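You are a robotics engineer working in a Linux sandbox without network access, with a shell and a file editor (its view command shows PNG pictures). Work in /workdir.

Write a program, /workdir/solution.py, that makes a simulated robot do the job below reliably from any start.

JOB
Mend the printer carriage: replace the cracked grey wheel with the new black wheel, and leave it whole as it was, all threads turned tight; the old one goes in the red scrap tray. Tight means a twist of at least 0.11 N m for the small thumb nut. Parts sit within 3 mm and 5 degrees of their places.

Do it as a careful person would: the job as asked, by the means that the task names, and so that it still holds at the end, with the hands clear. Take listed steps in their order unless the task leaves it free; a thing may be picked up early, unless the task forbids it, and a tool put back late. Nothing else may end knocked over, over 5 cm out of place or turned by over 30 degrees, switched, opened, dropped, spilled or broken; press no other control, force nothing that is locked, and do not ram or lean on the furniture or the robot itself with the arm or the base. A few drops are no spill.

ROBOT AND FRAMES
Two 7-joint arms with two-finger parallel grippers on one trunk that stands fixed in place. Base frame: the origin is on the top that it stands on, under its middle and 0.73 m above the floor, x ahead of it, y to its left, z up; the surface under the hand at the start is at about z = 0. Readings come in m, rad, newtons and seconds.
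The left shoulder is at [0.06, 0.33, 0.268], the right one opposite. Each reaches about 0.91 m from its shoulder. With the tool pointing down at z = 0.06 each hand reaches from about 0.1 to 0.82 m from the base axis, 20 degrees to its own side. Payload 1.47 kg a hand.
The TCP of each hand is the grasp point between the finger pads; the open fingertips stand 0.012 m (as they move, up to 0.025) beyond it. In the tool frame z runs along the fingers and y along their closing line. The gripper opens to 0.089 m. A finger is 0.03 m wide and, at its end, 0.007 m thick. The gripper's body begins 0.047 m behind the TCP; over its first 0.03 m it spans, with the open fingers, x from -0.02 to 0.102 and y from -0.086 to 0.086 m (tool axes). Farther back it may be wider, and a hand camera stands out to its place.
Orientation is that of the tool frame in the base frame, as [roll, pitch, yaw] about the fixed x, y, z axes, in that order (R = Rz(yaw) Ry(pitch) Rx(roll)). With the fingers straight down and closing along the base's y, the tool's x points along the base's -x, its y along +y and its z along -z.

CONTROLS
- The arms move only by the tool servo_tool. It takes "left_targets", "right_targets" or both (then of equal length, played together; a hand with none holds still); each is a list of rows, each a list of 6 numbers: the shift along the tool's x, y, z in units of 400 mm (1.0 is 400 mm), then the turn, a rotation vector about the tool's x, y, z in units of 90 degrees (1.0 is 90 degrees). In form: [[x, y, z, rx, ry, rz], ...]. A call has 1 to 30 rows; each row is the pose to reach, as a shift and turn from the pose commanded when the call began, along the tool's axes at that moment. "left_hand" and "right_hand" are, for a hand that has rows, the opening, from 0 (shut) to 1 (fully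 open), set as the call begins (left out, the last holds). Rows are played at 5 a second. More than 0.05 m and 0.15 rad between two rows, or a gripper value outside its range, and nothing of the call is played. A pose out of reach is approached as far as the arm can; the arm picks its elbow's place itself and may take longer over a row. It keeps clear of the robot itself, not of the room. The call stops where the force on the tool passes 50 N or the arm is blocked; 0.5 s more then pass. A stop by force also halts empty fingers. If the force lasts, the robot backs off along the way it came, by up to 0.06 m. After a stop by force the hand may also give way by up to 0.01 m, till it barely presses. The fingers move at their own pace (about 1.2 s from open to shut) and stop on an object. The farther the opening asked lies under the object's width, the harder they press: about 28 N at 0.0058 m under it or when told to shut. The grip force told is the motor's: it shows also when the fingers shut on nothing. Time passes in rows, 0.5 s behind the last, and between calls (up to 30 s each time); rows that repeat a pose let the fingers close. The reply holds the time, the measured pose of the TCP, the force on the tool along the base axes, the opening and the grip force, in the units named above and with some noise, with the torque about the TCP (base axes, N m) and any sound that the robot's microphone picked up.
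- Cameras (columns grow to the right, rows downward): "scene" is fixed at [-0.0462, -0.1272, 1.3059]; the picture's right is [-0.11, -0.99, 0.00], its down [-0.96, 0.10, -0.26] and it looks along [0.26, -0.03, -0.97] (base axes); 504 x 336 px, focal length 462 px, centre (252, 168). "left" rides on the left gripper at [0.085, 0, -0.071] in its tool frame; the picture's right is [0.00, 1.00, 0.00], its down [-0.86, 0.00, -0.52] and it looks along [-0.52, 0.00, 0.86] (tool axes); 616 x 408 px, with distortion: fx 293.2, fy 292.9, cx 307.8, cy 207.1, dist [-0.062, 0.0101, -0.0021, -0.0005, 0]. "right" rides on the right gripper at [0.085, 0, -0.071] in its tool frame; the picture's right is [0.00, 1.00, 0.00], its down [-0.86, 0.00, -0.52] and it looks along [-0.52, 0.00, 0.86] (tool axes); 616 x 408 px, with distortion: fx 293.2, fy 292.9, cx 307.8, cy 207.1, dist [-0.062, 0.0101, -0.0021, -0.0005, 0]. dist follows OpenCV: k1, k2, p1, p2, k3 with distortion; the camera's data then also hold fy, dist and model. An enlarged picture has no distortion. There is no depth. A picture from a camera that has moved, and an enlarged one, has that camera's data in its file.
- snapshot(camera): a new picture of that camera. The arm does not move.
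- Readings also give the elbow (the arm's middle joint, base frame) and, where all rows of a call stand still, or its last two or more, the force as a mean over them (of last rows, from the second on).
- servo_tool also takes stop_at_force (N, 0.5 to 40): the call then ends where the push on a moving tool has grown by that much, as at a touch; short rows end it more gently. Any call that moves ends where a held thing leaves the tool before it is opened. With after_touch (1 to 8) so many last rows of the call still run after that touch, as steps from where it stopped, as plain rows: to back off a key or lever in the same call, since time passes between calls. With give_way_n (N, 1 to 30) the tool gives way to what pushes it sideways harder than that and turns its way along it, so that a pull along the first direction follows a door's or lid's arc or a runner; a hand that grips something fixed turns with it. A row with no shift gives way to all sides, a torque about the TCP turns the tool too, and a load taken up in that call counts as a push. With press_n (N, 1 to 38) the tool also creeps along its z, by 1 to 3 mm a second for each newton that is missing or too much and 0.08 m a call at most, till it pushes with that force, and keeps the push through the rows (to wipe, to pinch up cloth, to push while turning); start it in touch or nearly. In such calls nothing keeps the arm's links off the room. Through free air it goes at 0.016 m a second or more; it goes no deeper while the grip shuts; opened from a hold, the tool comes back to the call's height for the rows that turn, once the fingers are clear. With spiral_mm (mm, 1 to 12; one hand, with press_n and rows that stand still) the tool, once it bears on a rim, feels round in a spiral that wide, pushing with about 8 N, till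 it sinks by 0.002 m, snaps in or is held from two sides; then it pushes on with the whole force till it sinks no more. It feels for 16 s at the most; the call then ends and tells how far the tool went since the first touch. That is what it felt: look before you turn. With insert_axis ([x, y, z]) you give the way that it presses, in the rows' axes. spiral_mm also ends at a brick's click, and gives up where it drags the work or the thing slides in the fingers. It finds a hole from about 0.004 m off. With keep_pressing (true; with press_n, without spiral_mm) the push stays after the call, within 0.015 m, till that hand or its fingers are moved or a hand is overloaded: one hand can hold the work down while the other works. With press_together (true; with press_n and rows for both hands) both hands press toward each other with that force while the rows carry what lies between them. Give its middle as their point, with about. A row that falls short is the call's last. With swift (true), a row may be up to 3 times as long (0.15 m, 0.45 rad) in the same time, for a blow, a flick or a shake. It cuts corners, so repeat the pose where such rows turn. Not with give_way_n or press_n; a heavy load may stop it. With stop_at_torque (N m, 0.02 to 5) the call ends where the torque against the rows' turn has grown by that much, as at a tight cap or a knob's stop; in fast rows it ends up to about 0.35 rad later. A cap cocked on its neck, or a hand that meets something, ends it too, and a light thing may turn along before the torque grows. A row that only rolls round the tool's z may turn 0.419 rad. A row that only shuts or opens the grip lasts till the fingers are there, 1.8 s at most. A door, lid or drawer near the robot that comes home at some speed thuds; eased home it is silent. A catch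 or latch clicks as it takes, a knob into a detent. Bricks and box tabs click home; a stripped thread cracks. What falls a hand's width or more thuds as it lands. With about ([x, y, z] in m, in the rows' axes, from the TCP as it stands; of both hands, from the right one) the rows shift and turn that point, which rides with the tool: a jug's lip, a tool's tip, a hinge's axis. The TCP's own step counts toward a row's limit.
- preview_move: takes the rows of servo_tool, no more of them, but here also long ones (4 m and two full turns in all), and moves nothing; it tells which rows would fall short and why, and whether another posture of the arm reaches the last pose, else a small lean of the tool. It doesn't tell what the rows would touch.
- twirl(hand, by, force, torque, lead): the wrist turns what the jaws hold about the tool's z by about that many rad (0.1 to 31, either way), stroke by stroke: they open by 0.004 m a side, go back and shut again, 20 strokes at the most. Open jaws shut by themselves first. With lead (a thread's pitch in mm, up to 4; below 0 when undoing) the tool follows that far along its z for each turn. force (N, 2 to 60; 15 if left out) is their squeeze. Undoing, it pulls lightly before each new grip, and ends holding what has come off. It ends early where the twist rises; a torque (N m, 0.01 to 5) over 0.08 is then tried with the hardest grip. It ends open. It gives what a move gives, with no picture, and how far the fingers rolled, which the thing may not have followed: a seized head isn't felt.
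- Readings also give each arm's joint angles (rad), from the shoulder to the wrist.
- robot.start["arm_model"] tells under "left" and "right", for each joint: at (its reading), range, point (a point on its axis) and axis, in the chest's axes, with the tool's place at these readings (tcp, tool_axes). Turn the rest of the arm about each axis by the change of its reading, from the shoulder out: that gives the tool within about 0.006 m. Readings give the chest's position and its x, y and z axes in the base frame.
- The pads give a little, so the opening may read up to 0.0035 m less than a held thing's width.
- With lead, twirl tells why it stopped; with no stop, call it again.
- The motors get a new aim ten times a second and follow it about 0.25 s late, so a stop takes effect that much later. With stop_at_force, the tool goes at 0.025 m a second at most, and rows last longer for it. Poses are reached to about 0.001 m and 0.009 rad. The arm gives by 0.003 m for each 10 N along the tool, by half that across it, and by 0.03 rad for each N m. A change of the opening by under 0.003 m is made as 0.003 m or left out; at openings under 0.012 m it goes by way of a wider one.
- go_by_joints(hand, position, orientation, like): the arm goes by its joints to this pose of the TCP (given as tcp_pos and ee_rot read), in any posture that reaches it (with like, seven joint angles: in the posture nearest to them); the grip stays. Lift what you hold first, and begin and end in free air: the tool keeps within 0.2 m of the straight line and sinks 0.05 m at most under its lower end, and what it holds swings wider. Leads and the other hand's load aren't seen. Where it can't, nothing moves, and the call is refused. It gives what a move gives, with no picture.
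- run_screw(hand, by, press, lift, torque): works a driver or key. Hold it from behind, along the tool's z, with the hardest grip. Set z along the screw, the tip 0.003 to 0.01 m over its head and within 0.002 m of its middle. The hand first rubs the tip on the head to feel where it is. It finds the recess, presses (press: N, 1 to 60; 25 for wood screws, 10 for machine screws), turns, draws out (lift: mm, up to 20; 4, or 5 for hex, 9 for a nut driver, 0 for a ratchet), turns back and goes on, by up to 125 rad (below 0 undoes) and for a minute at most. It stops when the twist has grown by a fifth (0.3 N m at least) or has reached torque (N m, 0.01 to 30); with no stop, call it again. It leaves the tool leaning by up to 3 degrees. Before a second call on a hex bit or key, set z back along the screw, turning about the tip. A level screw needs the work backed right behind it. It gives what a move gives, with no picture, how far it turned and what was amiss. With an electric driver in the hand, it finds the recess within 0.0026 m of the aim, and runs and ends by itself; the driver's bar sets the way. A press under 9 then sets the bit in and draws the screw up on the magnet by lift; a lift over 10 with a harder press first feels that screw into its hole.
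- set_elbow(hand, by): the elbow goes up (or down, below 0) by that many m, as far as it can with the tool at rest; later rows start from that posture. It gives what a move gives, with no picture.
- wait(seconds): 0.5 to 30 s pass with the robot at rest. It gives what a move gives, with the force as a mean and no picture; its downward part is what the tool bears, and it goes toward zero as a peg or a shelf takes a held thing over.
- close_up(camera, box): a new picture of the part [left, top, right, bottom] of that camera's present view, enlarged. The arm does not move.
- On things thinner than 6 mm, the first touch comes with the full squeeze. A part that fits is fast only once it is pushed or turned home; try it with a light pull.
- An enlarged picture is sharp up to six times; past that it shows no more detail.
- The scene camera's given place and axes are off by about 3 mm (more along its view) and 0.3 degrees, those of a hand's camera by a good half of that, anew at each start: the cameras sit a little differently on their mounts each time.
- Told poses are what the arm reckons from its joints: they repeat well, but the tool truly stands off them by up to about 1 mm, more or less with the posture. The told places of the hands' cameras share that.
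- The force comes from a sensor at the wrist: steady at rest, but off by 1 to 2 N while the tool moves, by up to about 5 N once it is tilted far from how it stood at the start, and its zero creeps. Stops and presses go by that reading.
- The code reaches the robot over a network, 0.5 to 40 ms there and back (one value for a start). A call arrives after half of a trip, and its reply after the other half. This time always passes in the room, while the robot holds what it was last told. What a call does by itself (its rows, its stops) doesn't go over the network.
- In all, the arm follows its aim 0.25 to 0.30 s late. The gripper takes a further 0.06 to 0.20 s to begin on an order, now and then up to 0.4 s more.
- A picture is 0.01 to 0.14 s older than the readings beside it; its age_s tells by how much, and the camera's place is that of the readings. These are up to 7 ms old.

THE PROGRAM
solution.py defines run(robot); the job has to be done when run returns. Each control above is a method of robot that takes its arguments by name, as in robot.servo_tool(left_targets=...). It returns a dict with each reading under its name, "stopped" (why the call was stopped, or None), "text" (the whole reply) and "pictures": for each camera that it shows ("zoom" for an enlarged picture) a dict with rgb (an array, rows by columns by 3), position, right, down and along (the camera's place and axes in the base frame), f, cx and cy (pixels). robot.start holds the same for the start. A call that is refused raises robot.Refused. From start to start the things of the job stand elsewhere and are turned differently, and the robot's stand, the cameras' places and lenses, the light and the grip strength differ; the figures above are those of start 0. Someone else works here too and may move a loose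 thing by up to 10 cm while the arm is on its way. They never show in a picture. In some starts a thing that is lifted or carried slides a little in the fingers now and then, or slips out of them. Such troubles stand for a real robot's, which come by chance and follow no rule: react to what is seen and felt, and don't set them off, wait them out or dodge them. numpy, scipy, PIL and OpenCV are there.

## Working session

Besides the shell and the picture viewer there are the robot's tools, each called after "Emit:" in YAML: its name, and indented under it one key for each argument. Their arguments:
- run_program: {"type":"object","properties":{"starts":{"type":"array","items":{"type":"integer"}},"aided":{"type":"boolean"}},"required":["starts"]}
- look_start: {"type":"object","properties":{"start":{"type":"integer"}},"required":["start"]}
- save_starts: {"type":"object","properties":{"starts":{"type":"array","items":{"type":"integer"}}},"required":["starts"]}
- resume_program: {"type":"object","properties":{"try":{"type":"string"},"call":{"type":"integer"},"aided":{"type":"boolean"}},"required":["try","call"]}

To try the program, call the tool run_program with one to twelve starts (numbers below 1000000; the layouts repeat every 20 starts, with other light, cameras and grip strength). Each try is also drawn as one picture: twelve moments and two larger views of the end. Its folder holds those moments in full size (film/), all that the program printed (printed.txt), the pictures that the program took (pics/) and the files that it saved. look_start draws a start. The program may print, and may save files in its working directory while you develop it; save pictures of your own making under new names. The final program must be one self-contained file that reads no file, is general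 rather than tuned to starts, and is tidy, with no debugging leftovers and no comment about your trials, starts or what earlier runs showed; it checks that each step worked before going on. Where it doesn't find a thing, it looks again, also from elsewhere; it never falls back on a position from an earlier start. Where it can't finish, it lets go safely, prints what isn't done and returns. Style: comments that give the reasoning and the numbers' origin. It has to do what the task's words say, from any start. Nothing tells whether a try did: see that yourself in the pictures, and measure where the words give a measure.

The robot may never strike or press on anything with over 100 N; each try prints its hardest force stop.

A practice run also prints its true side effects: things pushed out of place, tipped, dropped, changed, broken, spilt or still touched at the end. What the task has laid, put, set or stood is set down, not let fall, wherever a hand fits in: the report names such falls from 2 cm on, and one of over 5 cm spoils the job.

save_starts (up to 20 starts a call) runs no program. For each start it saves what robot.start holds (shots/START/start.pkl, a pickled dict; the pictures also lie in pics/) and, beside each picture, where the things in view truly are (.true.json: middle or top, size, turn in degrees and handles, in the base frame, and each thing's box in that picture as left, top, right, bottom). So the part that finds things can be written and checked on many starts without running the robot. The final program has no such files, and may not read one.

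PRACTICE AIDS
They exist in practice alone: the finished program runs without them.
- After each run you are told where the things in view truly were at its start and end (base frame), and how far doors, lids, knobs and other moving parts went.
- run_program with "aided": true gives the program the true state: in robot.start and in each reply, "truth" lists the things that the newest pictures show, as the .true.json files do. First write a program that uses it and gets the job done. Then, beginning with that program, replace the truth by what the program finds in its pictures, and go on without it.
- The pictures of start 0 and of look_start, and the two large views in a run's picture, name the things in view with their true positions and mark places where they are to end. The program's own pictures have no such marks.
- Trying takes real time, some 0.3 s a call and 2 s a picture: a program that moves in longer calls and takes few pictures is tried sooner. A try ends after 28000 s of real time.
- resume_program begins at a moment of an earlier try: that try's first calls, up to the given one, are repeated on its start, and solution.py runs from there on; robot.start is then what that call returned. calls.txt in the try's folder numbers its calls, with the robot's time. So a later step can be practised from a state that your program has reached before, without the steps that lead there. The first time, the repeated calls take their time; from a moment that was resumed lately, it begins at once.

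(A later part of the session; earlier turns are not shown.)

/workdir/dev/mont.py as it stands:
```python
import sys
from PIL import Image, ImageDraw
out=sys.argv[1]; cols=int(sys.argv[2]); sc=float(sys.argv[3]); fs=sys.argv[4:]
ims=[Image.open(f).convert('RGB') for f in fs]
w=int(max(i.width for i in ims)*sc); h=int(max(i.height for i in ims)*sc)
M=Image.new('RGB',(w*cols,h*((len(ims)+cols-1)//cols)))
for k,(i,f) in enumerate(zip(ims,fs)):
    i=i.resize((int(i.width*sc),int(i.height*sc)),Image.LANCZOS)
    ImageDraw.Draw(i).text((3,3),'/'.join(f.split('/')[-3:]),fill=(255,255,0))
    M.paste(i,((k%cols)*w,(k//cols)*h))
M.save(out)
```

Emit:
run_program:
  starts: [4,6,7,8,9,10,11,12,14,16,18,19]
  aided: true

```text
start 4: the program ran to its end; ended at 29 s after 38 calls; force stops 0; side effects: none; picture: runs/014_start4/film.png
truly, at the start (base frame, m): print head middle [0.25, -0.293, 0.044], turned -17.0 degrees; black wheel middle [0.293, 0.001, 0.005], turned 81.0 degrees; black wheel middle [0.232, -0.254, 0.059], turned -17.0 degrees; black wheel middle [0.286, -0.271, 0.059], turned -17.0 degrees; back plate middle [0.253, -0.283, 0.07], turned -17.0 degrees; small thumb nut middle [0.247, -0.304, 0.084], turned -17.0 degrees; small thumb nut middle [0.232, -0.254, 0.084], turned -17.0 degrees; small thumb nut middle [0.286, -0.271, 0.084], turned -17.0 degrees; cracked grey wheel middle [0.247, -0.304, 0.059], turned -17.0 degrees; red scrap tray top [0.405, -0.102, 0.004], turned -127.0 degrees; leaflet middle [0.59, -0.139, 0.133], turned -90.0 degrees; red scrap tray middle [0.405, -0.102, 0.012], turned -127.0 degrees; resin bishop middle [0.445, 0.27, 0.028], turned -180.0 degrees; resin pawn middle [0.37, 0.27, 0.022],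 turned -180.0 degrees; brown flat box left back ear middle [0.395, -0.588, 0.002], turned to 0.0 degrees (shut 90.0, open 0.0); brown flat box left side middle [0.283, -0.588, 0.002], turned to 0.0 degrees (shut 90.0, open 0.0)
truly, at the end (base frame, m): print head middle [0.25, -0.293, 0.044], turned -17.0 degrees; black wheel middle [0.293, 0.001, 0.005], turned 81.0 degrees; spacer middle [0.232, -0.254, 0.05], turned -17.0 degrees; black wheel middle [0.232, -0.254, 0.059], turned -17.0 degrees; black wheel middle [0.286, -0.271, 0.059], turned -17.0 degrees; back plate middle [0.253, -0.283, 0.07], turned -17.0 degrees; small thumb nut middle [0.247, -0.304, 0.084], turned -17.0 degrees; small thumb nut middle [0.232, -0.254, 0.084], turned -17.0 degrees; small thumb nut middle [0.286, -0.271, 0.084], turned -17.0 degrees; cracked grey wheel middle [0.247, -0.304, 0.059], turned -17.0 degrees; red scrap tray top [0.405, -0.102, 0.004], turned -127.0 degrees; red scrap tray middle [0.405, -0.102, 0.012], turned -127.0 degrees; corner post middle [0.305, 0.36, 0.035], turned 0.0 degrees; resin pawn middle [0.37, 0.27, 0.022], turned -180.0 degrees; corner post middle [0.305, 0.295, 0.035], turned -90.0 degrees; leaflet middle [0.59, -0.139, 0.133], turned -90.0 degrees
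truly, parts that move: brown flat box left back ear turns from 90 (shut) to 0 (open) degrees: 0 at the start, 0 to 0 on the way, 0 at the end; brown flat box left side turns from 90 (shut) to 0 (open) degrees: 0 at the start, 0 to 0 on the way, 0 at the end; brown flat box left front ear turns from 90 (shut) to 0 (open) degrees: -0 at the start, -0 to -0 on the way, -0 at the end
goj right [-0.11 -0.69 -0.    2.26 -0.    1.58  1.46] [-0.133, -0.691, 0.012, 2.255, 0.01, 1.578, 1.449] 3.4 None
goj left [ 0.82 -0.27  0.    1.94  0.    1.47  2.39] [0.78, -0.272, 0.037, 1.944, 0.007, 1.47, 2.382] 9.4 None
[0.595, -0.794, -0.422, 2.239, -0.298, 1.646, 1.84] [-0.045, -0.374, 0.698, 1.932, 0.237, 1.503, 2.173] 14.9 18.762441873550415
goj right [ 0.19 -1.03 -0.    2.58 -0.    1.59  2.3 ] [0.18, -1.026, 0.01, 2.585, 0.007, 1.583, 2.297] 17.2 None
28.7 32.28471088409424

start 6: the program ran to its end; ended at 27 s after 38 calls; force stops 0; side effects: none; picture: runs/014_start6/film.png
truly, at the start (base frame, m): print head middle [0.343, -0.162, 0.044], turned -107.0 degrees; black wheel middle [0.12, -0.191, 0.005], turned -140.0 degrees; black wheel middle [0.382, -0.145, 0.059], turned -107.0 degrees; black wheel middle [0.365, -0.198, 0.059], turned -107.0 degrees; back plate middle [0.353, -0.165, 0.07], turned -107.0 degrees; small thumb nut middle [0.332, -0.159, 0.084], turned -107.0 degrees; small thumb nut middle [0.382, -0.145, 0.084], turned -107.0 degrees; small thumb nut middle [0.365, -0.198, 0.084], turned -107.0 degrees; cracked grey wheel middle [0.332, -0.159, 0.059], turned -107.0 degrees; red scrap tray top [0.3, -0.31, 0.004], turned -90.0 degrees; leaflet middle [0.537, -0.102, 0.133], turned -95.0 degrees; red scrap tray middle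 [0.3, -0.31, 0.012], turned -90.0 degrees; brown flat box left back ear middle [0.395, -0.588, 0.002], turned to 0.0 degrees (shut 90.0, open 0.0); resin bishop middle [0.445, 0.27, 0.028], turned -180.0 degrees; brown flat box left side middle [0.283, -0.588, 0.002], turned to 0.0 degrees (shut 90.0, open 0.0); resin pawn middle [0.37, 0.27, 0.022], turned -180.0 degrees
truly, at the end (base frame, m): print head middle [0.343, -0.162, 0.044], turned -107.0 degrees; black wheel middle [0.12, -0.191, 0.005], turned -140.0 degrees; black wheel middle [0.382, -0.145, 0.059], turned -107.0 degrees; black wheel middle [0.365, -0.198, 0.059], turned -107.0 degrees; back plate middle [0.353, -0.165, 0.07], turned -107.0 degrees; small thumb nut middle [0.332, -0.159, 0.084], turned -107.0 degrees; small thumb nut middle [0.382, -0.145, 0.084], turned -107.0 degrees; small thumb nut middle [0.365, -0.198, 0.084], turned -107.0 degrees; cracked grey wheel middle [0.332, -0.159, 0.059], turned -107.0 degrees; red scrap tray top [0.3, -0.31, 0.004], turned -90.0 degrees; red scrap tray middle [0.3, -0.31, 0.012], turned -90.0 degrees; corner post middle [0.305, 0.36, 0.035], turned 0.0 degrees; corner post middle [0.305, 0.295, 0.035], turned -90.0 degrees; corner post middle [0.24, 0.36, 0.035], turned 90.0 degrees; corner post middle [0.24, 0.295, 0.035], turned -90.0 degrees; resin rook middle [0.425, 0.345, 0.025], turned -180.0 degrees
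truly, parts that move: brown flat box left back ear turns from 90 (shut) to 0 (open) degrees: 0 at the start, 0 to 0 on the way, 0 at the end; brown flat box left side turns from 90 (shut) to 0 (open) degrees: 0 at the start, 0 to 0 on the way, 0 at the end; brown flat box left lid wing turns from 90 (shut) to 0 (open) degrees: 0 at the start, 0 to 0 on the way, 0 at the end
goj right [-0.11 -0.69 -0.    2.26  0.    1.58  1.46] [-0.131, -0.691, 0.014, 2.257, 0.01, 1.576, 1.445] 3.2 None
goj left [ 0.82 -0.27 -0.    1.95 -0.    1.47  2.39] [0.813, -0.272, 0.007, 1.943, 0.002, 1.471, 2.389] 9.2 None
[0.595, -0.798, -0.428, 2.243, -0.295, 1.644, 1.836] [-0.047, -0.374, 0.698, 1.934, 0.237, 1.504, 2.169] 15.2 19.20522713661194
goj right [ 0.54 -0.51 -0.    2.31  0.    1.34  2.3 ] [0.485, -0.515, 0.042, 2.314, 0.017, 1.34, 2.281] 17.5 None
27.4 33.56010437011719

start 7: the program ran to its end; ended at 31 s after 38 calls; force stops 0; side effects: none; picture: runs/014_start7/film.png
truly, at the start (base frame, m): print head middle [0.2, -0.076, 0.044], turned -55.0 degrees; black wheel middle [0.175, 0.109, 0.005], turned -151.0 degrees; black wheel middle [0.21, -0.035, 0.059], turned -55.0 degrees; black wheel middle [0.242, -0.081, 0.059], turned -55.0 degrees; back plate middle [0.209, -0.07, 0.07], turned -55.0 degrees; small thumb nut middle [0.191, -0.083, 0.084], turned -55.0 degrees; small thumb nut middle [0.21, -0.035, 0.084], turned -55.0 degrees; small thumb nut middle [0.242, -0.081, 0.084], turned -55.0 degrees; cracked grey wheel middle [0.191, -0.083, 0.059], turned -55.0 degrees; red scrap tray top [0.339, -0.182, 0.004], turned 158.0 degrees; leaflet middle [0.52, -0.003, 0.133], turned -93.0 degrees; red scrap tray middle [0.339, -0.182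, 0.012], turned 158.0 degrees; resin bishop middle [0.395, 0.32, 0.028], turned 180.0 degrees; brown flat box left back ear middle [0.345, -0.538, 0.002], turned to 0.0 degrees (shut 90.0, open 0.0); resin pawn middle [0.32, 0.32, 0.022], turned 180.0 degrees; brown flat box left lid wing middle [0.456, -0.548, 0.002], turned to 0.0 degrees (shut 90.0, open 0.0)
truly, at the end (base frame, m): print head middle [0.2, -0.076, 0.044], turned -55.0 degrees; spacer middle [0.191, -0.083, 0.05], turned -55.0 degrees; black wheel middle [0.175, 0.109, 0.005], turned -151.0 degrees; spacer middle [0.21, -0.035, 0.05], turned -55.0 degrees; black wheel middle [0.21, -0.035, 0.059], turned -55.0 degrees; spacer middle [0.242, -0.081, 0.05], turned -55.0 degrees; black wheel middle [0.242, -0.081, 0.059], turned -55.0 degrees; back plate middle [0.209, -0.07, 0.07], turned -55.0 degrees; small thumb nut middle [0.191, -0.083, 0.084], turned -55.0 degrees; small thumb nut middle [0.21, -0.035, 0.084], turned -55.0 degrees; small thumb nut middle [0.242, -0.081, 0.084], turned -55.0 degrees; cracked grey wheel middle [0.191, -0.083, 0.059], turned -55.0 degrees; red scrap tray top [0.339, -0.182, 0.004], turned 158.0 degrees; corner post middle [0.19, 0.345, 0.035], turned -90.0 degrees; corner post middle [0.255, 0.345, 0.035], turned -90.0 degrees; resin pawn middle [0.32, 0.32, 0.022], turned 180.0 degrees
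truly, parts that move: brown flat box left back ear turns from 90 (shut) to 0 (open) degrees: 0 at the start, 0 to 0 on the way, 0 at the end; brown flat box left lid wing turns from 90 (shut) to 0 (open) degrees: 0 at the start, 0 to 0 on the way, 0 at the end; brown flat box left side turns from 90 (shut) to 0 (open) degrees: 0 at the start, 0 to 0 on the way, 0 at the end
goj right [-0.11 -0.69  0.    2.26  0.    1.58  1.46] [-0.145, -0.698, 0.023, 2.262, 0.014, 1.573, 1.44] 6.1 None
goj left [ 0.82 -0.27  0.    1.95 -0.    1.47  2.39] [0.808, -0.272, 0.01, 1.944, 0.003, 1.47, 2.388] 12.3 None
[0.593, -0.796, -0.422, 2.238, -0.297, 1.649, 1.84] [-0.03, -0.377, 0.686, 1.943, 0.232, 1.497, 2.173] 18.1 21.290382146835327
goj right [ 1.07 -0.65  0.    2.41  0.    1.39  2.3 ] [1.086, -0.653, -0.012, 2.405, -0.009, 1.391, 2.316] 20.1 None
30.9 35.13705587387085

start 8: the program ran to its end; ended at 29 s after 38 calls; force stops 0; side effects: none; picture: runs/014_start8/film.png
truly, at the start (base frame, m): print head middle [0.284, -0.273, 0.044], turned -66.0 degrees; black wheel middle [0.188, -0.099, 0.005], turned 60.0 degrees; black wheel middle [0.302, -0.235, 0.059], turned -66.0 degrees; black wheel middle [0.325, -0.286, 0.059], turned -66.0 degrees; back plate middle [0.294, -0.269, 0.07], turned -66.0 degrees; small thumb nut middle [0.274, -0.278, 0.084], turned -66.0 degrees; small thumb nut middle [0.302, -0.235, 0.084], turned -66.0 degrees; small thumb nut middle [0.325, -0.286, 0.084], turned -66.0 degrees; cracked grey wheel middle [0.274, -0.278, 0.059], turned -66.0 degrees; red scrap tray top [0.16, -0.177, 0.004], turned 96.0 degrees; leaflet middle [0.517, -0.2, 0.133], turned -95.0 degrees; brown flat box left back ear middle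 [0.345, -0.638, 0.002], turned to 0.0 degrees (shut 90.0, open 0.0); resin bishop middle [0.395, 0.22, 0.028], turned 180.0 degrees; brown flat box left lid wing middle [0.456, -0.648, 0.002], turned to 0.0 degrees (shut 90.0, open 0.0); brown flat box left side middle [0.233, -0.638, 0.002], turned to 0.0 degrees (shut 90.0, open 0.0); resin pawn middle [0.32, 0.22, 0.022], turned 180.0 degrees
truly, at the end (base frame, m): print head middle [0.284, -0.273, 0.044], turned -66.0 degrees; spacer middle [0.274, -0.278, 0.05], turned -66.0 degrees; black wheel middle [0.188, -0.099, 0.005], turned 60.0 degrees; spacer middle [0.302, -0.235, 0.05], turned -66.0 degrees; black wheel middle [0.302, -0.235, 0.059], turned -66.0 degrees; black wheel middle [0.325, -0.286, 0.059], turned -66.0 degrees; back plate middle [0.294, -0.269, 0.07], turned -66.0 degrees; small thumb nut middle [0.274, -0.278, 0.084], turned -66.0 degrees; small thumb nut middle [0.302, -0.235, 0.084], turned -66.0 degrees; small thumb nut middle [0.325, -0.286, 0.084], turned -66.0 degrees; cracked grey wheel middle [0.274, -0.278, 0.059], turned -66.0 degrees; red scrap tray top [0.16, -0.177, 0.004], turned 96.0 degrees; red scrap tray middle [0.16, -0.177, 0.012], turned 96.0 degrees; corner post middle [0.255, 0.31, 0.035], turned 0.0 degrees; resin rook middle [0.375, 0.295, 0.025], turned 180.0 degrees; corner post middle [0.255, 0.245, 0.035], turned -90.0 degrees
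truly, parts that move: brown flat box left back ear turns from 90 (shut) to 0 (open) degrees: 0 at the start, 0 to 0 on the way, 0 at the end; brown flat box left lid wing turns from 90 (shut) to 0 (open) degrees: 0 at the start, 0 to 0 on the way, 0 at the end; brown flat box left side turns from 90 (shut) to 0 (open) degrees: 0 at the start, 0 to 0 on the way, 0 at the end; brown flat box back wall turns from 90 (shut) to 0 (open) degrees: -0 at the start, -0 to -0 on the way, -0 at the end
goj right [-0.11 -0.69  0.    2.26  0.    1.58  1.46] [-0.129, -0.693, 0.009, 2.258, 0.01, 1.576, 1.445] 2.9 None
goj left [ 0.82 -0.27 -0.    1.95 -0.    1.47  2.39] [0.771, -0.274, 0.042, 1.944, 0.01, 1.47, 2.381] 8.9 None
[0.592, -0.798, -0.419, 2.243, -0.298, 1.646, 1.836] [-0.044, -0.377, 0.696, 1.939, 0.236, 1.497, 2.171] 15.7 18.053979635238647
goj right [ 0.25 -0.88  0.    2.53  0.    1.5   2.3 ] [0.246, -0.876, 0.005, 2.522, 0.002, 1.496, 2.3] 18.1 None
29.3 31.840460777282715

start 9: the program ran to its end; ended at 29 s after 38 calls; force stops 0; side effects: none; picture: runs/014_start9/film.png
truly, at the start (base frame, m): print head middle [0.381, -0.098, 0.044], turned -160.0 degrees; black wheel middle [0.392, 0.041, 0.005], turned -126.0 degrees; spacer middle [0.418, -0.118, 0.05], turned -160.0 degrees; black wheel middle [0.418, -0.118, 0.059], turned -160.0 degrees; spacer middle [0.365, -0.137, 0.05], turned -160.0 degrees; black wheel middle [0.365, -0.137, 0.059], turned -160.0 degrees; back plate middle [0.385, -0.108, 0.07], turned -160.0 degrees; small thumb nut middle [0.377, -0.087, 0.084], turned -160.0 degrees; small thumb nut middle [0.418, -0.118, 0.084], turned -160.0 degrees; small thumb nut middle [0.365, -0.137, 0.084], turned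 -160.0 degrees; cracked grey wheel middle [0.377, -0.087, 0.059], turned -160.0 degrees; red scrap tray top [0.24, -0.087, 0.004], turned -179.0 degrees; leaflet middle [0.571, 0.011, 0.133], turned -92.0 degrees; brown flat box left back ear middle [0.395, -0.488, 0.002], turned to 0.0 degrees (shut 90.0, open 0.0); brown flat box left lid wing middle [0.506, -0.498, 0.002], turned to 0.0 degrees (shut 90.0, open 0.0); brown flat box left side middle [0.283, -0.488, 0.002], turned to 0.0 degrees (shut 90.0, open 0.0)
truly, at the end (base frame, m): print head middle [0.381, -0.098, 0.044], turned -160.0 degrees; black wheel middle [0.392, 0.041, 0.005], turned -126.0 degrees; spacer middle [0.418, -0.118, 0.05], turned -160.0 degrees; black wheel middle [0.418, -0.118, 0.059], turned -160.0 degrees; black wheel middle [0.365, -0.137, 0.059], turned -160.0 degrees; back plate middle [0.385, -0.108, 0.07], turned -160.0 degrees; small thumb nut middle [0.377, -0.087, 0.084], turned -160.0 degrees; small thumb nut middle [0.418, -0.118, 0.084], turned -160.0 degrees; small thumb nut middle [0.365, -0.137, 0.084], turned -160.0 degrees; cracked grey wheel middle [0.377, -0.087, 0.059], turned -160.0 degrees; red scrap tray top [0.24, -0.087, 0.004], turned -179.0 degrees; leaflet middle [0.571, 0.011, 0.133], turned -92.0 degrees; red scrap tray middle [0.24, -0.087, 0.012], turned -179.0 degrees; corner post middle [0.305, 0.395, 0.035], turned -90.0 degrees; corner post middle [0.24, 0.395, 0.035], turned -90.0 degrees; corner post middle [0.305, 0.46, 0.035], turned 0.0 degrees
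truly, parts that move: brown flat box left back ear turns from 90 (shut) to 0 (open) degrees: 0 at the start, 0 to 0 on the way, 0 at the end; brown flat box left lid wing turns from 90 (shut) to 0 (open) degrees: 0 at the start, 0 to 0 on the way, 0 at the end; brown flat box left side turns from 90 (shut) to 0 (open) degrees: 0 at the start, 0 to 0 on the way, 0 at the end; brown flat box left front ear turns from 90 (shut) to 0 (open) degrees: -0 at the start, -0 to -0 on the way, -0 at the end
goj right [-0.11 -0.69  0.    2.26 -0.    1.58  1.46] [-0.126, -0.693, 0.01, 2.257, 0.007, 1.578, 1.452] 3.3 None
goj left [ 0.82 -0.27 -0.    1.94 -0.    1.47  2.39] [0.801, -0.272, 0.019, 1.944, 0.002, 1.47, 2.388] 9.4 None
[0.592, -0.787, -0.422, 2.238, -0.295, 1.646, 1.833] [-0.038, -0.377, 0.691, 1.939, 0.234, 1.499, 2.166] 15.4 17.599196910858154
goj right [ 0.63 -0.28  0.    2.12 -0.    1.3   2.3 ] [0.59, -0.284, 0.031, 2.126, 0.007, 1.299, 2.297] 17.6 None
29.0 30.612464904785156

start 10: the program ran to its end; ended at 27 s after 38 calls; force stops 0; side effects: none; picture: runs/014_start10/film.png
truly, at the start (base frame, m): print head middle [0.204, -0.25, 0.044], turned -171.0 degrees; black wheel middle [0.153, 0.046, 0.005], turned 164.0 degrees; black wheel middle [0.237, -0.278, 0.059], turned -171.0 degrees; black wheel middle [0.182, -0.286, 0.059], turned -171.0 degrees; back plate middle [0.206, -0.261, 0.07], turned -171.0 degrees; small thumb nut middle [0.203, -0.24, 0.084], turned -171.0 degrees; small thumb nut middle [0.237, -0.278, 0.084], turned -171.0 degrees; small thumb nut middle [0.182, -0.286, 0.084], turned -171.0 degrees; cracked grey wheel middle [0.203, -0.24, 0.059], turned -171.0 degrees; red scrap tray top [0.237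, -0.093, 0.004], turned -67.0 degrees; leaflet middle [0.511, -0.258, 0.133], turned -102.0 degrees; red scrap tray middle [0.237, -0.093, 0.012], turned -67.0 degrees; brown flat box left back ear middle [0.345, -0.638, 0.002], turned to 0.0 degrees (shut 90.0, open 0.0); brown flat box left side middle [0.233, -0.638, 0.002], turned to 0.0 degrees (shut 90.0, open 0.0); brown flat box left lid wing middle [0.456, -0.648, 0.002], turned to 0.0 degrees (shut 90.0, open 0.0); resin bishop middle [0.395, 0.22, 0.028], turned 180.0 degrees
truly, at the end (base frame, m): print head middle [0.204, -0.25, 0.044], turned -171.0 degrees; spacer middle [0.203, -0.24, 0.05], turned -171.0 degrees; black wheel middle [0.153, 0.046, 0.005], turned 164.0 degrees; spacer middle [0.237, -0.278, 0.05], turned -171.0 degrees; black wheel middle [0.237, -0.278, 0.059], turned -171.0 degrees; spacer middle [0.182, -0.286, 0.05], turned -171.0 degrees; black wheel middle [0.182, -0.286, 0.059], turned -171.0 degrees; back plate middle [0.206, -0.261, 0.07], turned -171.0 degrees; small thumb nut middle [0.203, -0.24, 0.084], turned -171.0 degrees; small thumb nut middle [0.237, -0.278, 0.084], turned -171.0 degrees; small thumb nut middle [0.182, -0.286, 0.084], turned -171.0 degrees; cracked grey wheel middle [0.203, -0.24, 0.059], turned -171.0 degrees; red scrap tray top [0.237, -0.093, 0.004], turned -67.0 degrees; red scrap tray middle [0.237, -0.093, 0.012], turned -67.0 degrees; corner post middle [0.19, 0.245, 0.035], turned -90.0 degrees; corner post middle [0.255, 0.245, 0.035], turned -90.0 degrees
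truly, parts that move: brown flat box left back ear turns from 90 (shut) to 0 (open) degrees: 0 at the start, 0 to 0 on the way, 0 at the end; brown flat box left side turns from 90 (shut) to 0 (open) degrees: 0 at the start, 0 to 0 on the way, 0 at the end; brown flat box left lid wing turns from 90 (shut) to 0 (open) degrees: 0 at the start, 0 to 0 on the way, 0 at the end; brown flat box left front ear turns from 90 (shut) to 0 (open) degrees: -0 at the start, -0 to -0 on the way, -0 at the end
goj right [-0.11 -0.69  0.    2.26  0.    1.58  1.46] [-0.133, -0.693, 0.014, 2.258, 0.009, 1.576, 1.449] 3.0 None
goj left [ 0.82 -0.27  0.    1.95  0.    1.47  2.39] [0.784, -0.276, 0.033, 1.948, 0.007, 1.466, 2.386] 9.0 None
[0.592, -0.799, -0.424, 2.243, -0.295, 1.642, 1.836] [-0.045, -0.382, 0.696, 1.937, 0.237, 1.501, 2.169] 14.6 19.778890132904053
goj right [ 0.51 -1.14  0.    2.62  0.    1.67  2.3 ] [0.445, -1.148, 0.031, 2.623, 0.03, 1.665, 2.253] 16.3 None
26.7 34.482009172439575

start 11: the program ran to its end; ended at 30 s after 38 calls; force stops 0; side effects: none; picture: runs/014_start11/film.png
truly, at the start (base frame, m): print head middle [0.158, 0.003, 0.044], turned -90.0 degrees; black wheel middle [0.27, -0.062, 0.005], turned -33.0 degrees; black wheel middle [0.19, 0.031, 0.059], turned -90.0 degrees; black wheel middle [0.19, -0.025, 0.059], turned -90.0 degrees; back plate middle [0.168, 0.003, 0.07], turned -90.0 degrees; small thumb nut middle [0.147, 0.003, 0.084], turned -90.0 degrees; small thumb nut middle [0.19, 0.031, 0.084], turned -90.0 degrees; small thumb nut middle [0.19, -0.025, 0.084], turned -90.0 degrees; cracked grey wheel middle [0.147, 0.003, 0.059], turned -90.0 degrees; red scrap tray top [0.26, -0.145, 0.004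], turned -93.0 degrees; leaflet middle [0.524, -0.094, 0.133], turned -86.0 degrees; red scrap tray middle [0.26, -0.145, 0.012], turned -93.0 degrees; resin pawn middle [0.37, 0.27, 0.022], turned 180.0 degrees; corner post middle [0.305, 0.295, 0.035], turned -90.0 degrees; resin bishop middle [0.445, 0.27, 0.028], turned 180.0 degrees; corner post middle [0.24, 0.295, 0.035], turned -90.0 degrees
truly, at the end (base frame, m): print head middle [0.158, 0.003, 0.044], turned -90.0 degrees; black wheel middle [0.27, -0.062, 0.005], turned -33.0 degrees; black wheel middle [0.19, 0.031, 0.059], turned -90.0 degrees; black wheel middle [0.19, -0.025, 0.059], turned -90.0 degrees; back plate middle [0.168, 0.003, 0.07], turned -90.0 degrees; small thumb nut middle [0.147, 0.003, 0.084], turned -90.0 degrees; small thumb nut middle [0.19, 0.031, 0.084], turned -90.0 degrees; small thumb nut middle [0.19, -0.025, 0.084], turned -90.0 degrees; cracked grey wheel middle [0.147, 0.003, 0.059], turned -90.0 degrees; red scrap tray top [0.26, -0.145, 0.004], turned -93.0 degrees; red scrap tray middle [0.26, -0.145, 0.012], turned -93.0 degrees; leaflet middle [0.524, -0.094, 0.133], turned -86.0 degrees; corner post middle [0.305, 0.36, 0.035], turned 0.0 degrees; corner post middle [0.305, 0.295, 0.035], turned -90.0 degrees; corner post middle [0.24, 0.36, 0.035], turned 90.0 degrees; corner post middle [0.24, 0.295, 0.035], turned -90.0 degrees
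truly, parts that move: brown flat box left side turns from 90 (shut) to 0 (open) degrees: 0 at the start, 0 to 0 on the way, 0 at the end; brown flat box left back ear turns from 90 (shut) to 0 (open) degrees: 0 at the start, 0 to 0 on the way, 0 at the end
goj right [-0.11 -0.69 -0.    2.26 -0.    1.58  1.46] [-0.115, -0.693, 0.005, 2.258, 0.002, 1.576, 1.457] 6.1 None
goj left [ 0.82 -0.27 -0.    1.95  0.    1.47  2.39] [0.792, -0.272, 0.026, 1.943, 0.003, 1.471, 2.384] 12.2 None
[0.59, -0.796, -0.422, 2.241, -0.297, 1.644, 1.836] [-0.026, -0.372, 0.682, 1.939, 0.232, 1.499, 2.18] 17.7 20.57973575592041
goj right [ 1.28 -0.45 -0.    2.26 -0.    1.33  2.3 ] [1.222, -0.447, 0.054, 2.262, 0.023, 1.33, 2.279] 19.9 None
29.8 36.54923367500305

start 12: the program ran to its end; ended at 28 s after 38 calls; force stops 0; side effects: none; picture: runs/014_start12/film.png
truly, at the start (base frame, m): print head middle [0.377, -0.087, 0.044], turned -57.0 degrees; black wheel middle [0.21, -0.248, 0.005], turned -174.0 degrees; black wheel middle [0.389, -0.046, 0.059], turned -57.0 degrees; black wheel middle [0.419, -0.093, 0.059], turned -57.0 degrees; back plate middle [0.386, -0.081, 0.07], turned -57.0 degrees; small thumb nut middle [0.368, -0.093, 0.084], turned -57.0 degrees; small thumb nut middle [0.389, -0.046, 0.084], turned -57.0 degrees; small thumb nut middle [0.419, -0.093, 0.084], turned -57.0 degrees; cracked grey wheel middle [0.368, -0.093, 0.059], turned -57.0 degrees; red scrap tray top [0.31, -0.269, 0.004], turned 146.0 degrees; resin bishop middle [0.445, 0.17, 0.028], turned 180.0 degrees; resin pawn middle [0.37, 0.17, 0.022], turned 180.0 degrees; leaflet middle [0.582, -0.363, 0.133], turned -83.0 degrees; resin rook middle [0.425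, 0.245, 0.025], turned 180.0 degrees; corner post middle [0.305, 0.195, 0.035], turned -90.0 degrees; red scrap tray middle [0.31, -0.269, 0.012], turned 146.0 degrees
truly, at the end (base frame, m): print head middle [0.377, -0.087, 0.044], turned -57.0 degrees; black wheel middle [0.21, -0.248, 0.005], turned -174.0 degrees; black wheel middle [0.389, -0.046, 0.059], turned -57.0 degrees; black wheel middle [0.419, -0.093, 0.059], turned -57.0 degrees; back plate middle [0.386, -0.081, 0.07], turned -57.0 degrees; small thumb nut middle [0.368, -0.093, 0.084], turned -57.0 degrees; small thumb nut middle [0.389, -0.046, 0.084], turned -57.0 degrees; small thumb nut middle [0.419, -0.093, 0.084], turned -57.0 degrees; cracked grey wheel middle [0.368, -0.093, 0.059], turned -57.0 degrees; red scrap tray top [0.31, -0.269, 0.004], turned 146.0 degrees; red scrap tray middle [0.31, -0.269, 0.012], turned 146.0 degrees; corner post middle [0.305, 0.26, 0.035], turned 0.0 degrees; corner post middle [0.24, 0.26, 0.035], turned 90.0 degrees; mold base middle [0.37, 0.43, 0.049], turned -90.0 degrees; top frame middle [0.23, 0.43, 0.016], turned -90.0 degrees; corner post middle [0.305, 0.195, 0.035], turned -90.0 degrees
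goj right [-0.11 -0.69 -0.    2.26 -0.    1.58  1.46] [-0.131, -0.691, 0.012, 2.257, 0.009, 1.574, 1.445] 3.5 None
goj left [ 0.82 -0.27 -0.    1.95 -0.    1.47  2.39] [0.768, -0.274, 0.047, 1.946, 0.009, 1.47, 2.382] 9.8 None
[0.597, -0.794, -0.424, 2.239, -0.3, 1.648, 1.838] [-0.044, -0.379, 0.693, 1.937, 0.241, 1.499, 2.171] 15.8 18.31019687652588
goj right [ 0.65 -0.27 -0.    2.11 -0.    1.3   2.3 ] [0.616, -0.269, 0.033, 2.11, 0.009, 1.3, 2.29] 18.1 None
28.4 31.13707399368286

start 14: the program ran to its end; ended at 29 s after 38 calls; force stops 0; side effects: none; picture: runs/014_start14/film.png
truly, at the start (base frame, m): print head middle [0.135, -0.117, 0.044], turned -90.0 degrees; black wheel middle [0.331, -0.233, 0.005], turned 70.0 degrees; black wheel middle [0.167, -0.089, 0.059], turned -90.0 degrees; black wheel middle [0.167, -0.145, 0.059], turned -90.0 degrees; back plate middle [0.146, -0.117, 0.07], turned -90.0 degrees; small thumb nut middle [0.124, -0.117, 0.084], turned -90.0 degrees; small thumb nut middle [0.167, -0.089, 0.084], turned -90.0 degrees; small thumb nut middle [0.167, -0.145, 0.084], turned -90.0 degrees; cracked grey wheel middle [0.124, -0.117, 0.059], turned -90.0 degrees; red scrap tray top [0.369, -0.141, 0.004], turned -97.0 degrees; red scrap tray middle [0.369, -0.141, 0.012], turned -97.0 degrees; brown flat box left side middle [0.283, -0.688, 0.002], turned to 0.0 degrees (shut 90.0, open 0.0); brown flat box left back ear middle [0.395, -0.688, 0.002], turned to 0.0 degrees (shut 90.0, open 0.0); leaflet middle [0.559, -0.252, 0.133], turned -94.0 degrees; brown flat box left front ear middle [0.171, -0.688, 0.002], turned to -0.0 degrees (shut 90.0, open 0.0); brown flat box left lid wing middle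 [0.506, -0.698, 0.002], turned to 0.0 degrees (shut 90.0, open 0.0)
truly, at the end (base frame, m): print head middle [0.135, -0.117, 0.044], turned -90.0 degrees; black wheel middle [0.331, -0.233, 0.005], turned 70.0 degrees; black wheel middle [0.167, -0.089, 0.059], turned -90.0 degrees; black wheel middle [0.167, -0.145, 0.059], turned -90.0 degrees; back plate middle [0.146, -0.117, 0.07], turned -90.0 degrees; small thumb nut middle [0.124, -0.117, 0.084], turned -90.0 degrees; small thumb nut middle [0.167, -0.089, 0.084], turned -90.0 degrees; small thumb nut middle [0.167, -0.145, 0.084], turned -90.0 degrees; cracked grey wheel middle [0.124, -0.117, 0.059], turned -90.0 degrees; red scrap tray top [0.369, -0.141, 0.004], turned -97.0 degrees; red scrap tray middle [0.369, -0.141, 0.012], turned -97.0 degrees; leaflet middle [0.559, -0.252, 0.133], turned -94.0 degrees; corner post middle [0.305, 0.26, 0.035], turned 0.0 degrees; corner post middle [0.24, 0.26, 0.035], turned 90.0 degrees; mold base middle [0.37, 0.43, 0.049], turned -90.0 degrees; corner post middle [0.305, 0.195, 0.035], turned -90.0 degrees
truly, parts that move: brown flat box left side turns from 90 (shut) to 0 (open) degrees: 0 at the start, 0 to 0 on the way, 0 at the end; brown flat box left back ear turns from 90 (shut) to 0 (open) degrees: 0 at the start, 0 to 0 on the way, 0 at the end; brown flat box left front ear turns from 90 (shut) to 0 (open) degrees: -0 at the start, -0 to -0 on the way, -0 at the end; brown flat box left lid wing turns from 90 (shut) to 0 (open) degrees: 0 at the start, 0 to 0 on the way, 0 at the end
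goj right [-0.11 -0.69  0.    2.26  0.    1.58  1.46] [-0.129, -0.691, 0.012, 2.255, 0.009, 1.578, 1.449] 3.1 None
goj left [ 0.82 -0.27 -0.    1.95  0.    1.47  2.39] [0.761, -0.276, 0.051, 1.948, 0.01, 1.466, 2.377] 9.0 None
[0.597, -0.794, -0.424, 2.241, -0.298, 1.648, 1.841] [-0.042, -0.374, 0.695, 1.934, 0.236, 1.504, 2.175] 16.0 20.6594979763031
goj right [ 1.23 -0.9   0.    2.54  0.    1.51  2.3 ] [1.154, -0.895, 0.051, 2.529, 0.04, 1.51, 2.248] 18.9 None
29.4 35.28741812705994

start 16: the program ran to its end; ended at 34 s after 39 calls; force stops 0; side effects: none; picture: runs/014_start16/film.png
truly, at the start (base frame, m): print head middle [0.214, 0.15, 0.044], turned -136.0 degrees; black wheel middle [0.339, -0.004, 0.005], turned -169.0 degrees; black wheel middle [0.216, 0.107, 0.059], turned -136.0 degrees; back plate middle [0.221, 0.142, 0.07], turned -136.0 degrees; small thumb nut middle [0.206, 0.158, 0.084], turned -136.0 degrees; small thumb nut middle [0.256, 0.146, 0.084], turned -136.0 degrees; small thumb nut middle [0.216, 0.107, 0.084], turned -136.0 degrees; cracked grey wheel middle [0.206, 0.158, 0.059], turned -136.0 degrees; red scrap tray top [0.193, -0.048, 0.004], turned 132.0 degrees; leaflet middle [0.501, 0.094, 0.133], turned -92.0 degrees; resin bishop middle [0.395, 0.42, 0.028], turned 180.0 degrees; resin rook middle [0.375, 0.495, 0.025], turned 180.0 degrees; resin pawn middle [0.32, 0.42, 0.022], turned 180.0 degrees; corner post middle [0.255, 0.445, 0.035], turned -90.0 degrees; leaflet middle [0.539, 0.68, 0.133], turned -90.0 degrees; corner post middle [0.19, 0.445, 0.035], turned -90.0 degrees
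truly, at the end (base frame, m): print head middle [0.214, 0.15, 0.044], turned -136.0 degrees; black wheel middle [0.339, -0.004, 0.005], turned -169.0 degrees; spacer middle [0.256, 0.146, 0.05], turned -136.0 degrees; black wheel middle [0.256, 0.146, 0.059], turned -136.0 degrees; spacer middle [0.216, 0.107, 0.05], turned -136.0 degrees; black wheel middle [0.216, 0.107, 0.059], turned -136.0 degrees; back plate middle [0.221, 0.142, 0.07], turned -136.0 degrees; small thumb nut middle [0.206, 0.158, 0.084], turned -136.0 degrees; small thumb nut middle [0.256, 0.146, 0.084], turned -136.0 degrees; small thumb nut middle [0.216, 0.107, 0.084], turned -136.0 degrees; cracked grey wheel middle [0.206, 0.158, 0.059], turned -136.0 degrees; red scrap tray top [0.193, -0.048, 0.004], turned 132.0 degrees; leaflet middle [0.501, 0.094, 0.133], turned -92.0 degrees; red scrap tray middle [0.193, -0.048, 0.012], turned 132.0 degrees; brown flat box left back ear middle [0.345, -0.438, 0.002], turned to 0.0 degrees (shut 90.0, open 0.0); brown flat box left side middle [0.233, -0.438, 0.002], turned to 0.0 degrees (shut 90.0, open 0.0)
truly, parts that move: brown flat box left back ear turns from 90 (shut) to 0 (open) degrees: 0 at the start, 0 to 0 on the way, 0 at the end; brown flat box left side turns from 90 (shut) to 0 (open) degrees: 0 at the start, 0 to 0 on the way, 0 at the end; brown flat box left lid wing turns from 90 (shut) to 0 (open) degrees: 0 at the start, 0 to 0 on the way, 0 at the end; brown flat box back wall turns from 90 (shut) to 0 (open) degrees: -0 at the start, -0 to -0 on the way, -0 at the end; brown flat box left front ear turns from 90 (shut) to 0 (open) degrees: -0 at the start, -0 to -0 on the way, -0 at the end
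goj right [-0.11 -0.69 -0.    2.26 -0.    1.58  1.46] [-0.138, -0.693, 0.017, 2.257, 0.009, 1.576, 1.445] 6.4 None
goj left [ 0.82 -0.27 -0.    1.95 -0.    1.47  2.39] [0.801, -0.271, 0.017, 1.943, 0.005, 1.473, 2.388] 8.6 None
[0.592, -0.796, -0.422, 2.244, -0.297, 1.639, 1.838] [-0.049, -0.382, 0.691, 1.943, 0.246, 1.501, 2.161] 14.4 18.15231204032898
goj left [ 0.86 -0.86 -0.    2.52 -0.    1.48 -2.3 ] [0.892, -0.86, -0.019, 2.517, -0.014, 1.484, -2.281] 22.9 None
33.7 37.986764907836914

start 18: the program ran to its end; ended at 27 s after 38 calls; force stops 0; side effects: none; picture: runs/014_start18/film.png
truly, at the start (base frame, m): print head middle [0.288, -0.098, 0.044], turned -85.0 degrees; black wheel middle [0.133, -0.191, 0.005], turned 50.0 degrees; black wheel middle [0.318, -0.067, 0.059], turned -85.0 degrees; black wheel middle [0.323, -0.123, 0.059], turned -85.0 degrees; back plate middle [0.299, -0.097, 0.07], turned -85.0 degrees; small thumb nut middle [0.277, -0.099, 0.084], turned -85.0 degrees; small thumb nut middle [0.318, -0.067, 0.084], turned -85.0 degrees; small thumb nut middle [0.323, -0.123, 0.084], turned -85.0 degrees; cracked grey wheel middle [0.277, -0.099, 0.059], turned -85.0 degrees; red scrap tray top [0.213, -0.281, 0.004], turned -179.0 degrees; leaflet middle [0.494, -0.244, 0.133], turned -96.0 degrees; brown flat box left back ear middle [0.395, -0.688, 0.002], turned to 0.0 degrees (shut 90.0, open 0.0); brown flat box left lid wing middle [0.506, -0.698, 0.002], turned to 0.0 degrees (shut 90.0, open 0.0); brown flat box left side middle [0.283, -0.688, 0.002], turned to 0.0 degrees (shut 90.0, open 0.0); resin pawn middle [0.37, 0.17, 0.022], turned -180.0 degrees; resin bishop middle [0.445, 0.17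, 0.028], turned -180.0 degrees
truly, at the end (base frame, m): print head middle [0.288, -0.098, 0.044], turned -85.0 degrees; black wheel middle [0.133, -0.191, 0.005], turned 50.0 degrees; black wheel middle [0.318, -0.067, 0.059], turned -85.0 degrees; black wheel middle [0.323, -0.123, 0.059], turned -85.0 degrees; back plate middle [0.299, -0.097, 0.07], turned -85.0 degrees; small thumb nut middle [0.277, -0.099, 0.084], turned -85.0 degrees; small thumb nut middle [0.318, -0.067, 0.084], turned -85.0 degrees; small thumb nut middle [0.323, -0.123, 0.084], turned -85.0 degrees; cracked grey wheel middle [0.277, -0.099, 0.059], turned -85.0 degrees; red scrap tray top [0.213, -0.281, 0.004], turned -179.0 degrees; red scrap tray middle [0.213, -0.281, 0.012], turned -179.0 degrees; corner post middle [0.305, 0.26, 0.035], turned 0.0 degrees; corner post middle [0.24, 0.26, 0.035], turned 90.0 degrees; mold base middle [0.37, 0.43, 0.049], turned -90.0 degrees; top frame middle [0.23, 0.43, 0.016], turned -90.0 degrees; corner post middle [0.305, 0.195, 0.035], turned -90.0 degrees
truly, parts that move: brown flat box left back ear turns from 90 (shut) to 0 (open) degrees: 0 at the start, 0 to 0 on the way, 0 at the end; brown flat box left lid wing turns from 90 (shut) to 0 (open) degrees: 0 at the start, 0 to 0 on the way, 0 at the end; brown flat box left side turns from 90 (shut) to 0 (open) degrees: 0 at the start, 0 to 0 on the way, 0 at the end
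goj right [-0.11 -0.69 -0.    2.26 -0.    1.58  1.46] [-0.131, -0.693, 0.014, 2.257, 0.007, 1.578, 1.452] 3.2 None
goj left [ 0.82 -0.27 -0.    1.94  0.    1.47  2.39] [0.805, -0.271, 0.016, 1.943, 0.003, 1.471, 2.388] 9.2 None
[0.6, -0.794, -0.424, 2.239, -0.3, 1.648, 1.84] [-0.045, -0.382, 0.693, 1.941, 0.241, 1.499, 2.173] 14.9 18.151069164276123
goj right [ 0.79 -0.53 -0.    2.32 -0.    1.35  2.3 ] [0.742, -0.529, 0.042, 2.325, 0.021, 1.344, 2.279] 16.7 None
26.9 33.440997838974

start 19: the program ran to its end; ended at 27 s after 38 calls; force stops 0; side effects: none; picture: runs/014_start19/film.png
truly, at the start (base frame, m): print head middle [0.298, -0.235, 0.044], turned -98.0 degrees; spacer middle [0.287, -0.234, 0.05], turned -98.0 degrees; black wheel middle [0.38, -0.173, 0.005], turned -35.0 degrees; black wheel middle [0.333, -0.212, 0.059], turned -98.0 degrees; black wheel middle [0.326, -0.267, 0.059], turned -98.0 degrees; back plate middle [0.308, -0.237, 0.07], turned -98.0 degrees; small thumb nut middle [0.287, -0.234, 0.084], turned -97.0 degrees; small thumb nut middle [0.333, -0.212, 0.084], turned -97.0 degrees; small thumb nut middle [0.326, -0.267, 0.084], turned -97.0 degrees; cracked grey wheel middle [0.287, -0.234, 0.059], turned -98.0 degrees; red scrap tray top [0.3, -0.36, 0.004], turned -90.0 degrees; red scrap tray middle [0.3, -0.36, 0.012], turned -90.0 degrees; leaflet middle [0.539, -0.132, 0.133], turned -86.0 degrees; brown flat box left back ear middle [0.395, -0.638, 0.002], turned to 0.0 degrees (shut 90.0, open 0.0); brown flat box left side middle [0.283, -0.638, 0.002], turned to 0.0 degrees (shut 90.0, open 0.0); brown flat box left lid wing middle [0.506, -0.648, 0.002], turned to 0.0 degrees (shut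 90.0, open 0.0)
truly, at the end (base frame, m): print head middle [0.298, -0.235, 0.044], turned -98.0 degrees; black wheel middle [0.38, -0.173, 0.005], turned -35.0 degrees; black wheel middle [0.333, -0.212, 0.059], turned -98.0 degrees; black wheel middle [0.326, -0.267, 0.059], turned -98.0 degrees; back plate middle [0.308, -0.237, 0.07], turned -98.0 degrees; small thumb nut middle [0.287, -0.234, 0.084], turned -97.0 degrees; small thumb nut middle [0.333, -0.212, 0.084], turned -97.0 degrees; small thumb nut middle [0.326, -0.267, 0.084], turned -97.0 degrees; cracked grey wheel middle [0.287, -0.234, 0.059], turned -98.0 degrees; red scrap tray top [0.3, -0.36, 0.004], turned -90.0 degrees; leaflet middle [0.539, -0.132, 0.133], turned -86.0 degrees; red scrap tray middle [0.3, -0.36, 0.012], turned -90.0 degrees; corner post middle [0.305, 0.31, 0.035], turned 0.0 degrees; corner post middle [0.24, 0.31, 0.035], turned 90.0 degrees; corner post middle [0.305, 0.245, 0.035], turned -90.0 degrees; corner post middle [0.24, 0.245, 0.035], turned -90.0 degrees
truly, parts that move: brown flat box left back ear turns from 90 (shut) to 0 (open) degrees: 0 at the start, 0 to 0 on the way, 0 at the end; brown flat box left side turns from 90 (shut) to 0 (open) degrees: 0 at the start, 0 to 0 on the way, 0 at the end; brown flat box left lid wing turns from 90 (shut) to 0 (open) degrees: 0 at the start, 0 to 0 on the way, 0 at the end
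goj right [-0.11 -0.69 -0.    2.26  0.    1.58  1.46] [-0.133, -0.693, 0.016, 2.257, 0.007, 1.574, 1.449] 3.0 None
goj left [ 0.82 -0.27  0.    1.95  0.    1.47  2.39] [0.799, -0.272, 0.019, 1.946, 0.003, 1.47, 2.386] 9.1 None
[0.599, -0.794, -0.426, 2.238, -0.298, 1.649, 1.834] [-0.047, -0.375, 0.696, 1.934, 0.237, 1.504, 2.171] 14.1 17.03157329559326
goj right [ 0.38 -0.78 -0.    2.48  0.    1.45  2.3 ] [0.415, -0.784, -0.026, 2.48, -0.017, 1.445, 2.32] 15.7 None
26.7 32.071855545043945
```

```bash
cd /workdir; ls runs/013_start0/pics | head -30; python dev/mont.py /tmp/m.png 4 0.75 $(ls runs/013_start0/pics/*.png | grep -v 000_)
```

```text
000_left.json
000_left.png
000_right.json
000_right.png
000_scene.json
000_scene.png
005_left.json
005_left.png
006_right.json
006_right.png
008_left.json
008_left.png
009_right.json
009_right.png
011_left.json
011_left.png
012_right.json
012_right.png
014_left.json
014_left.png
015_right.json
015_right.png
017_left.json
017_left.png
018_right.json
018_right.png
021_left.json
021_left.png
022_right.json
022_right.png
```

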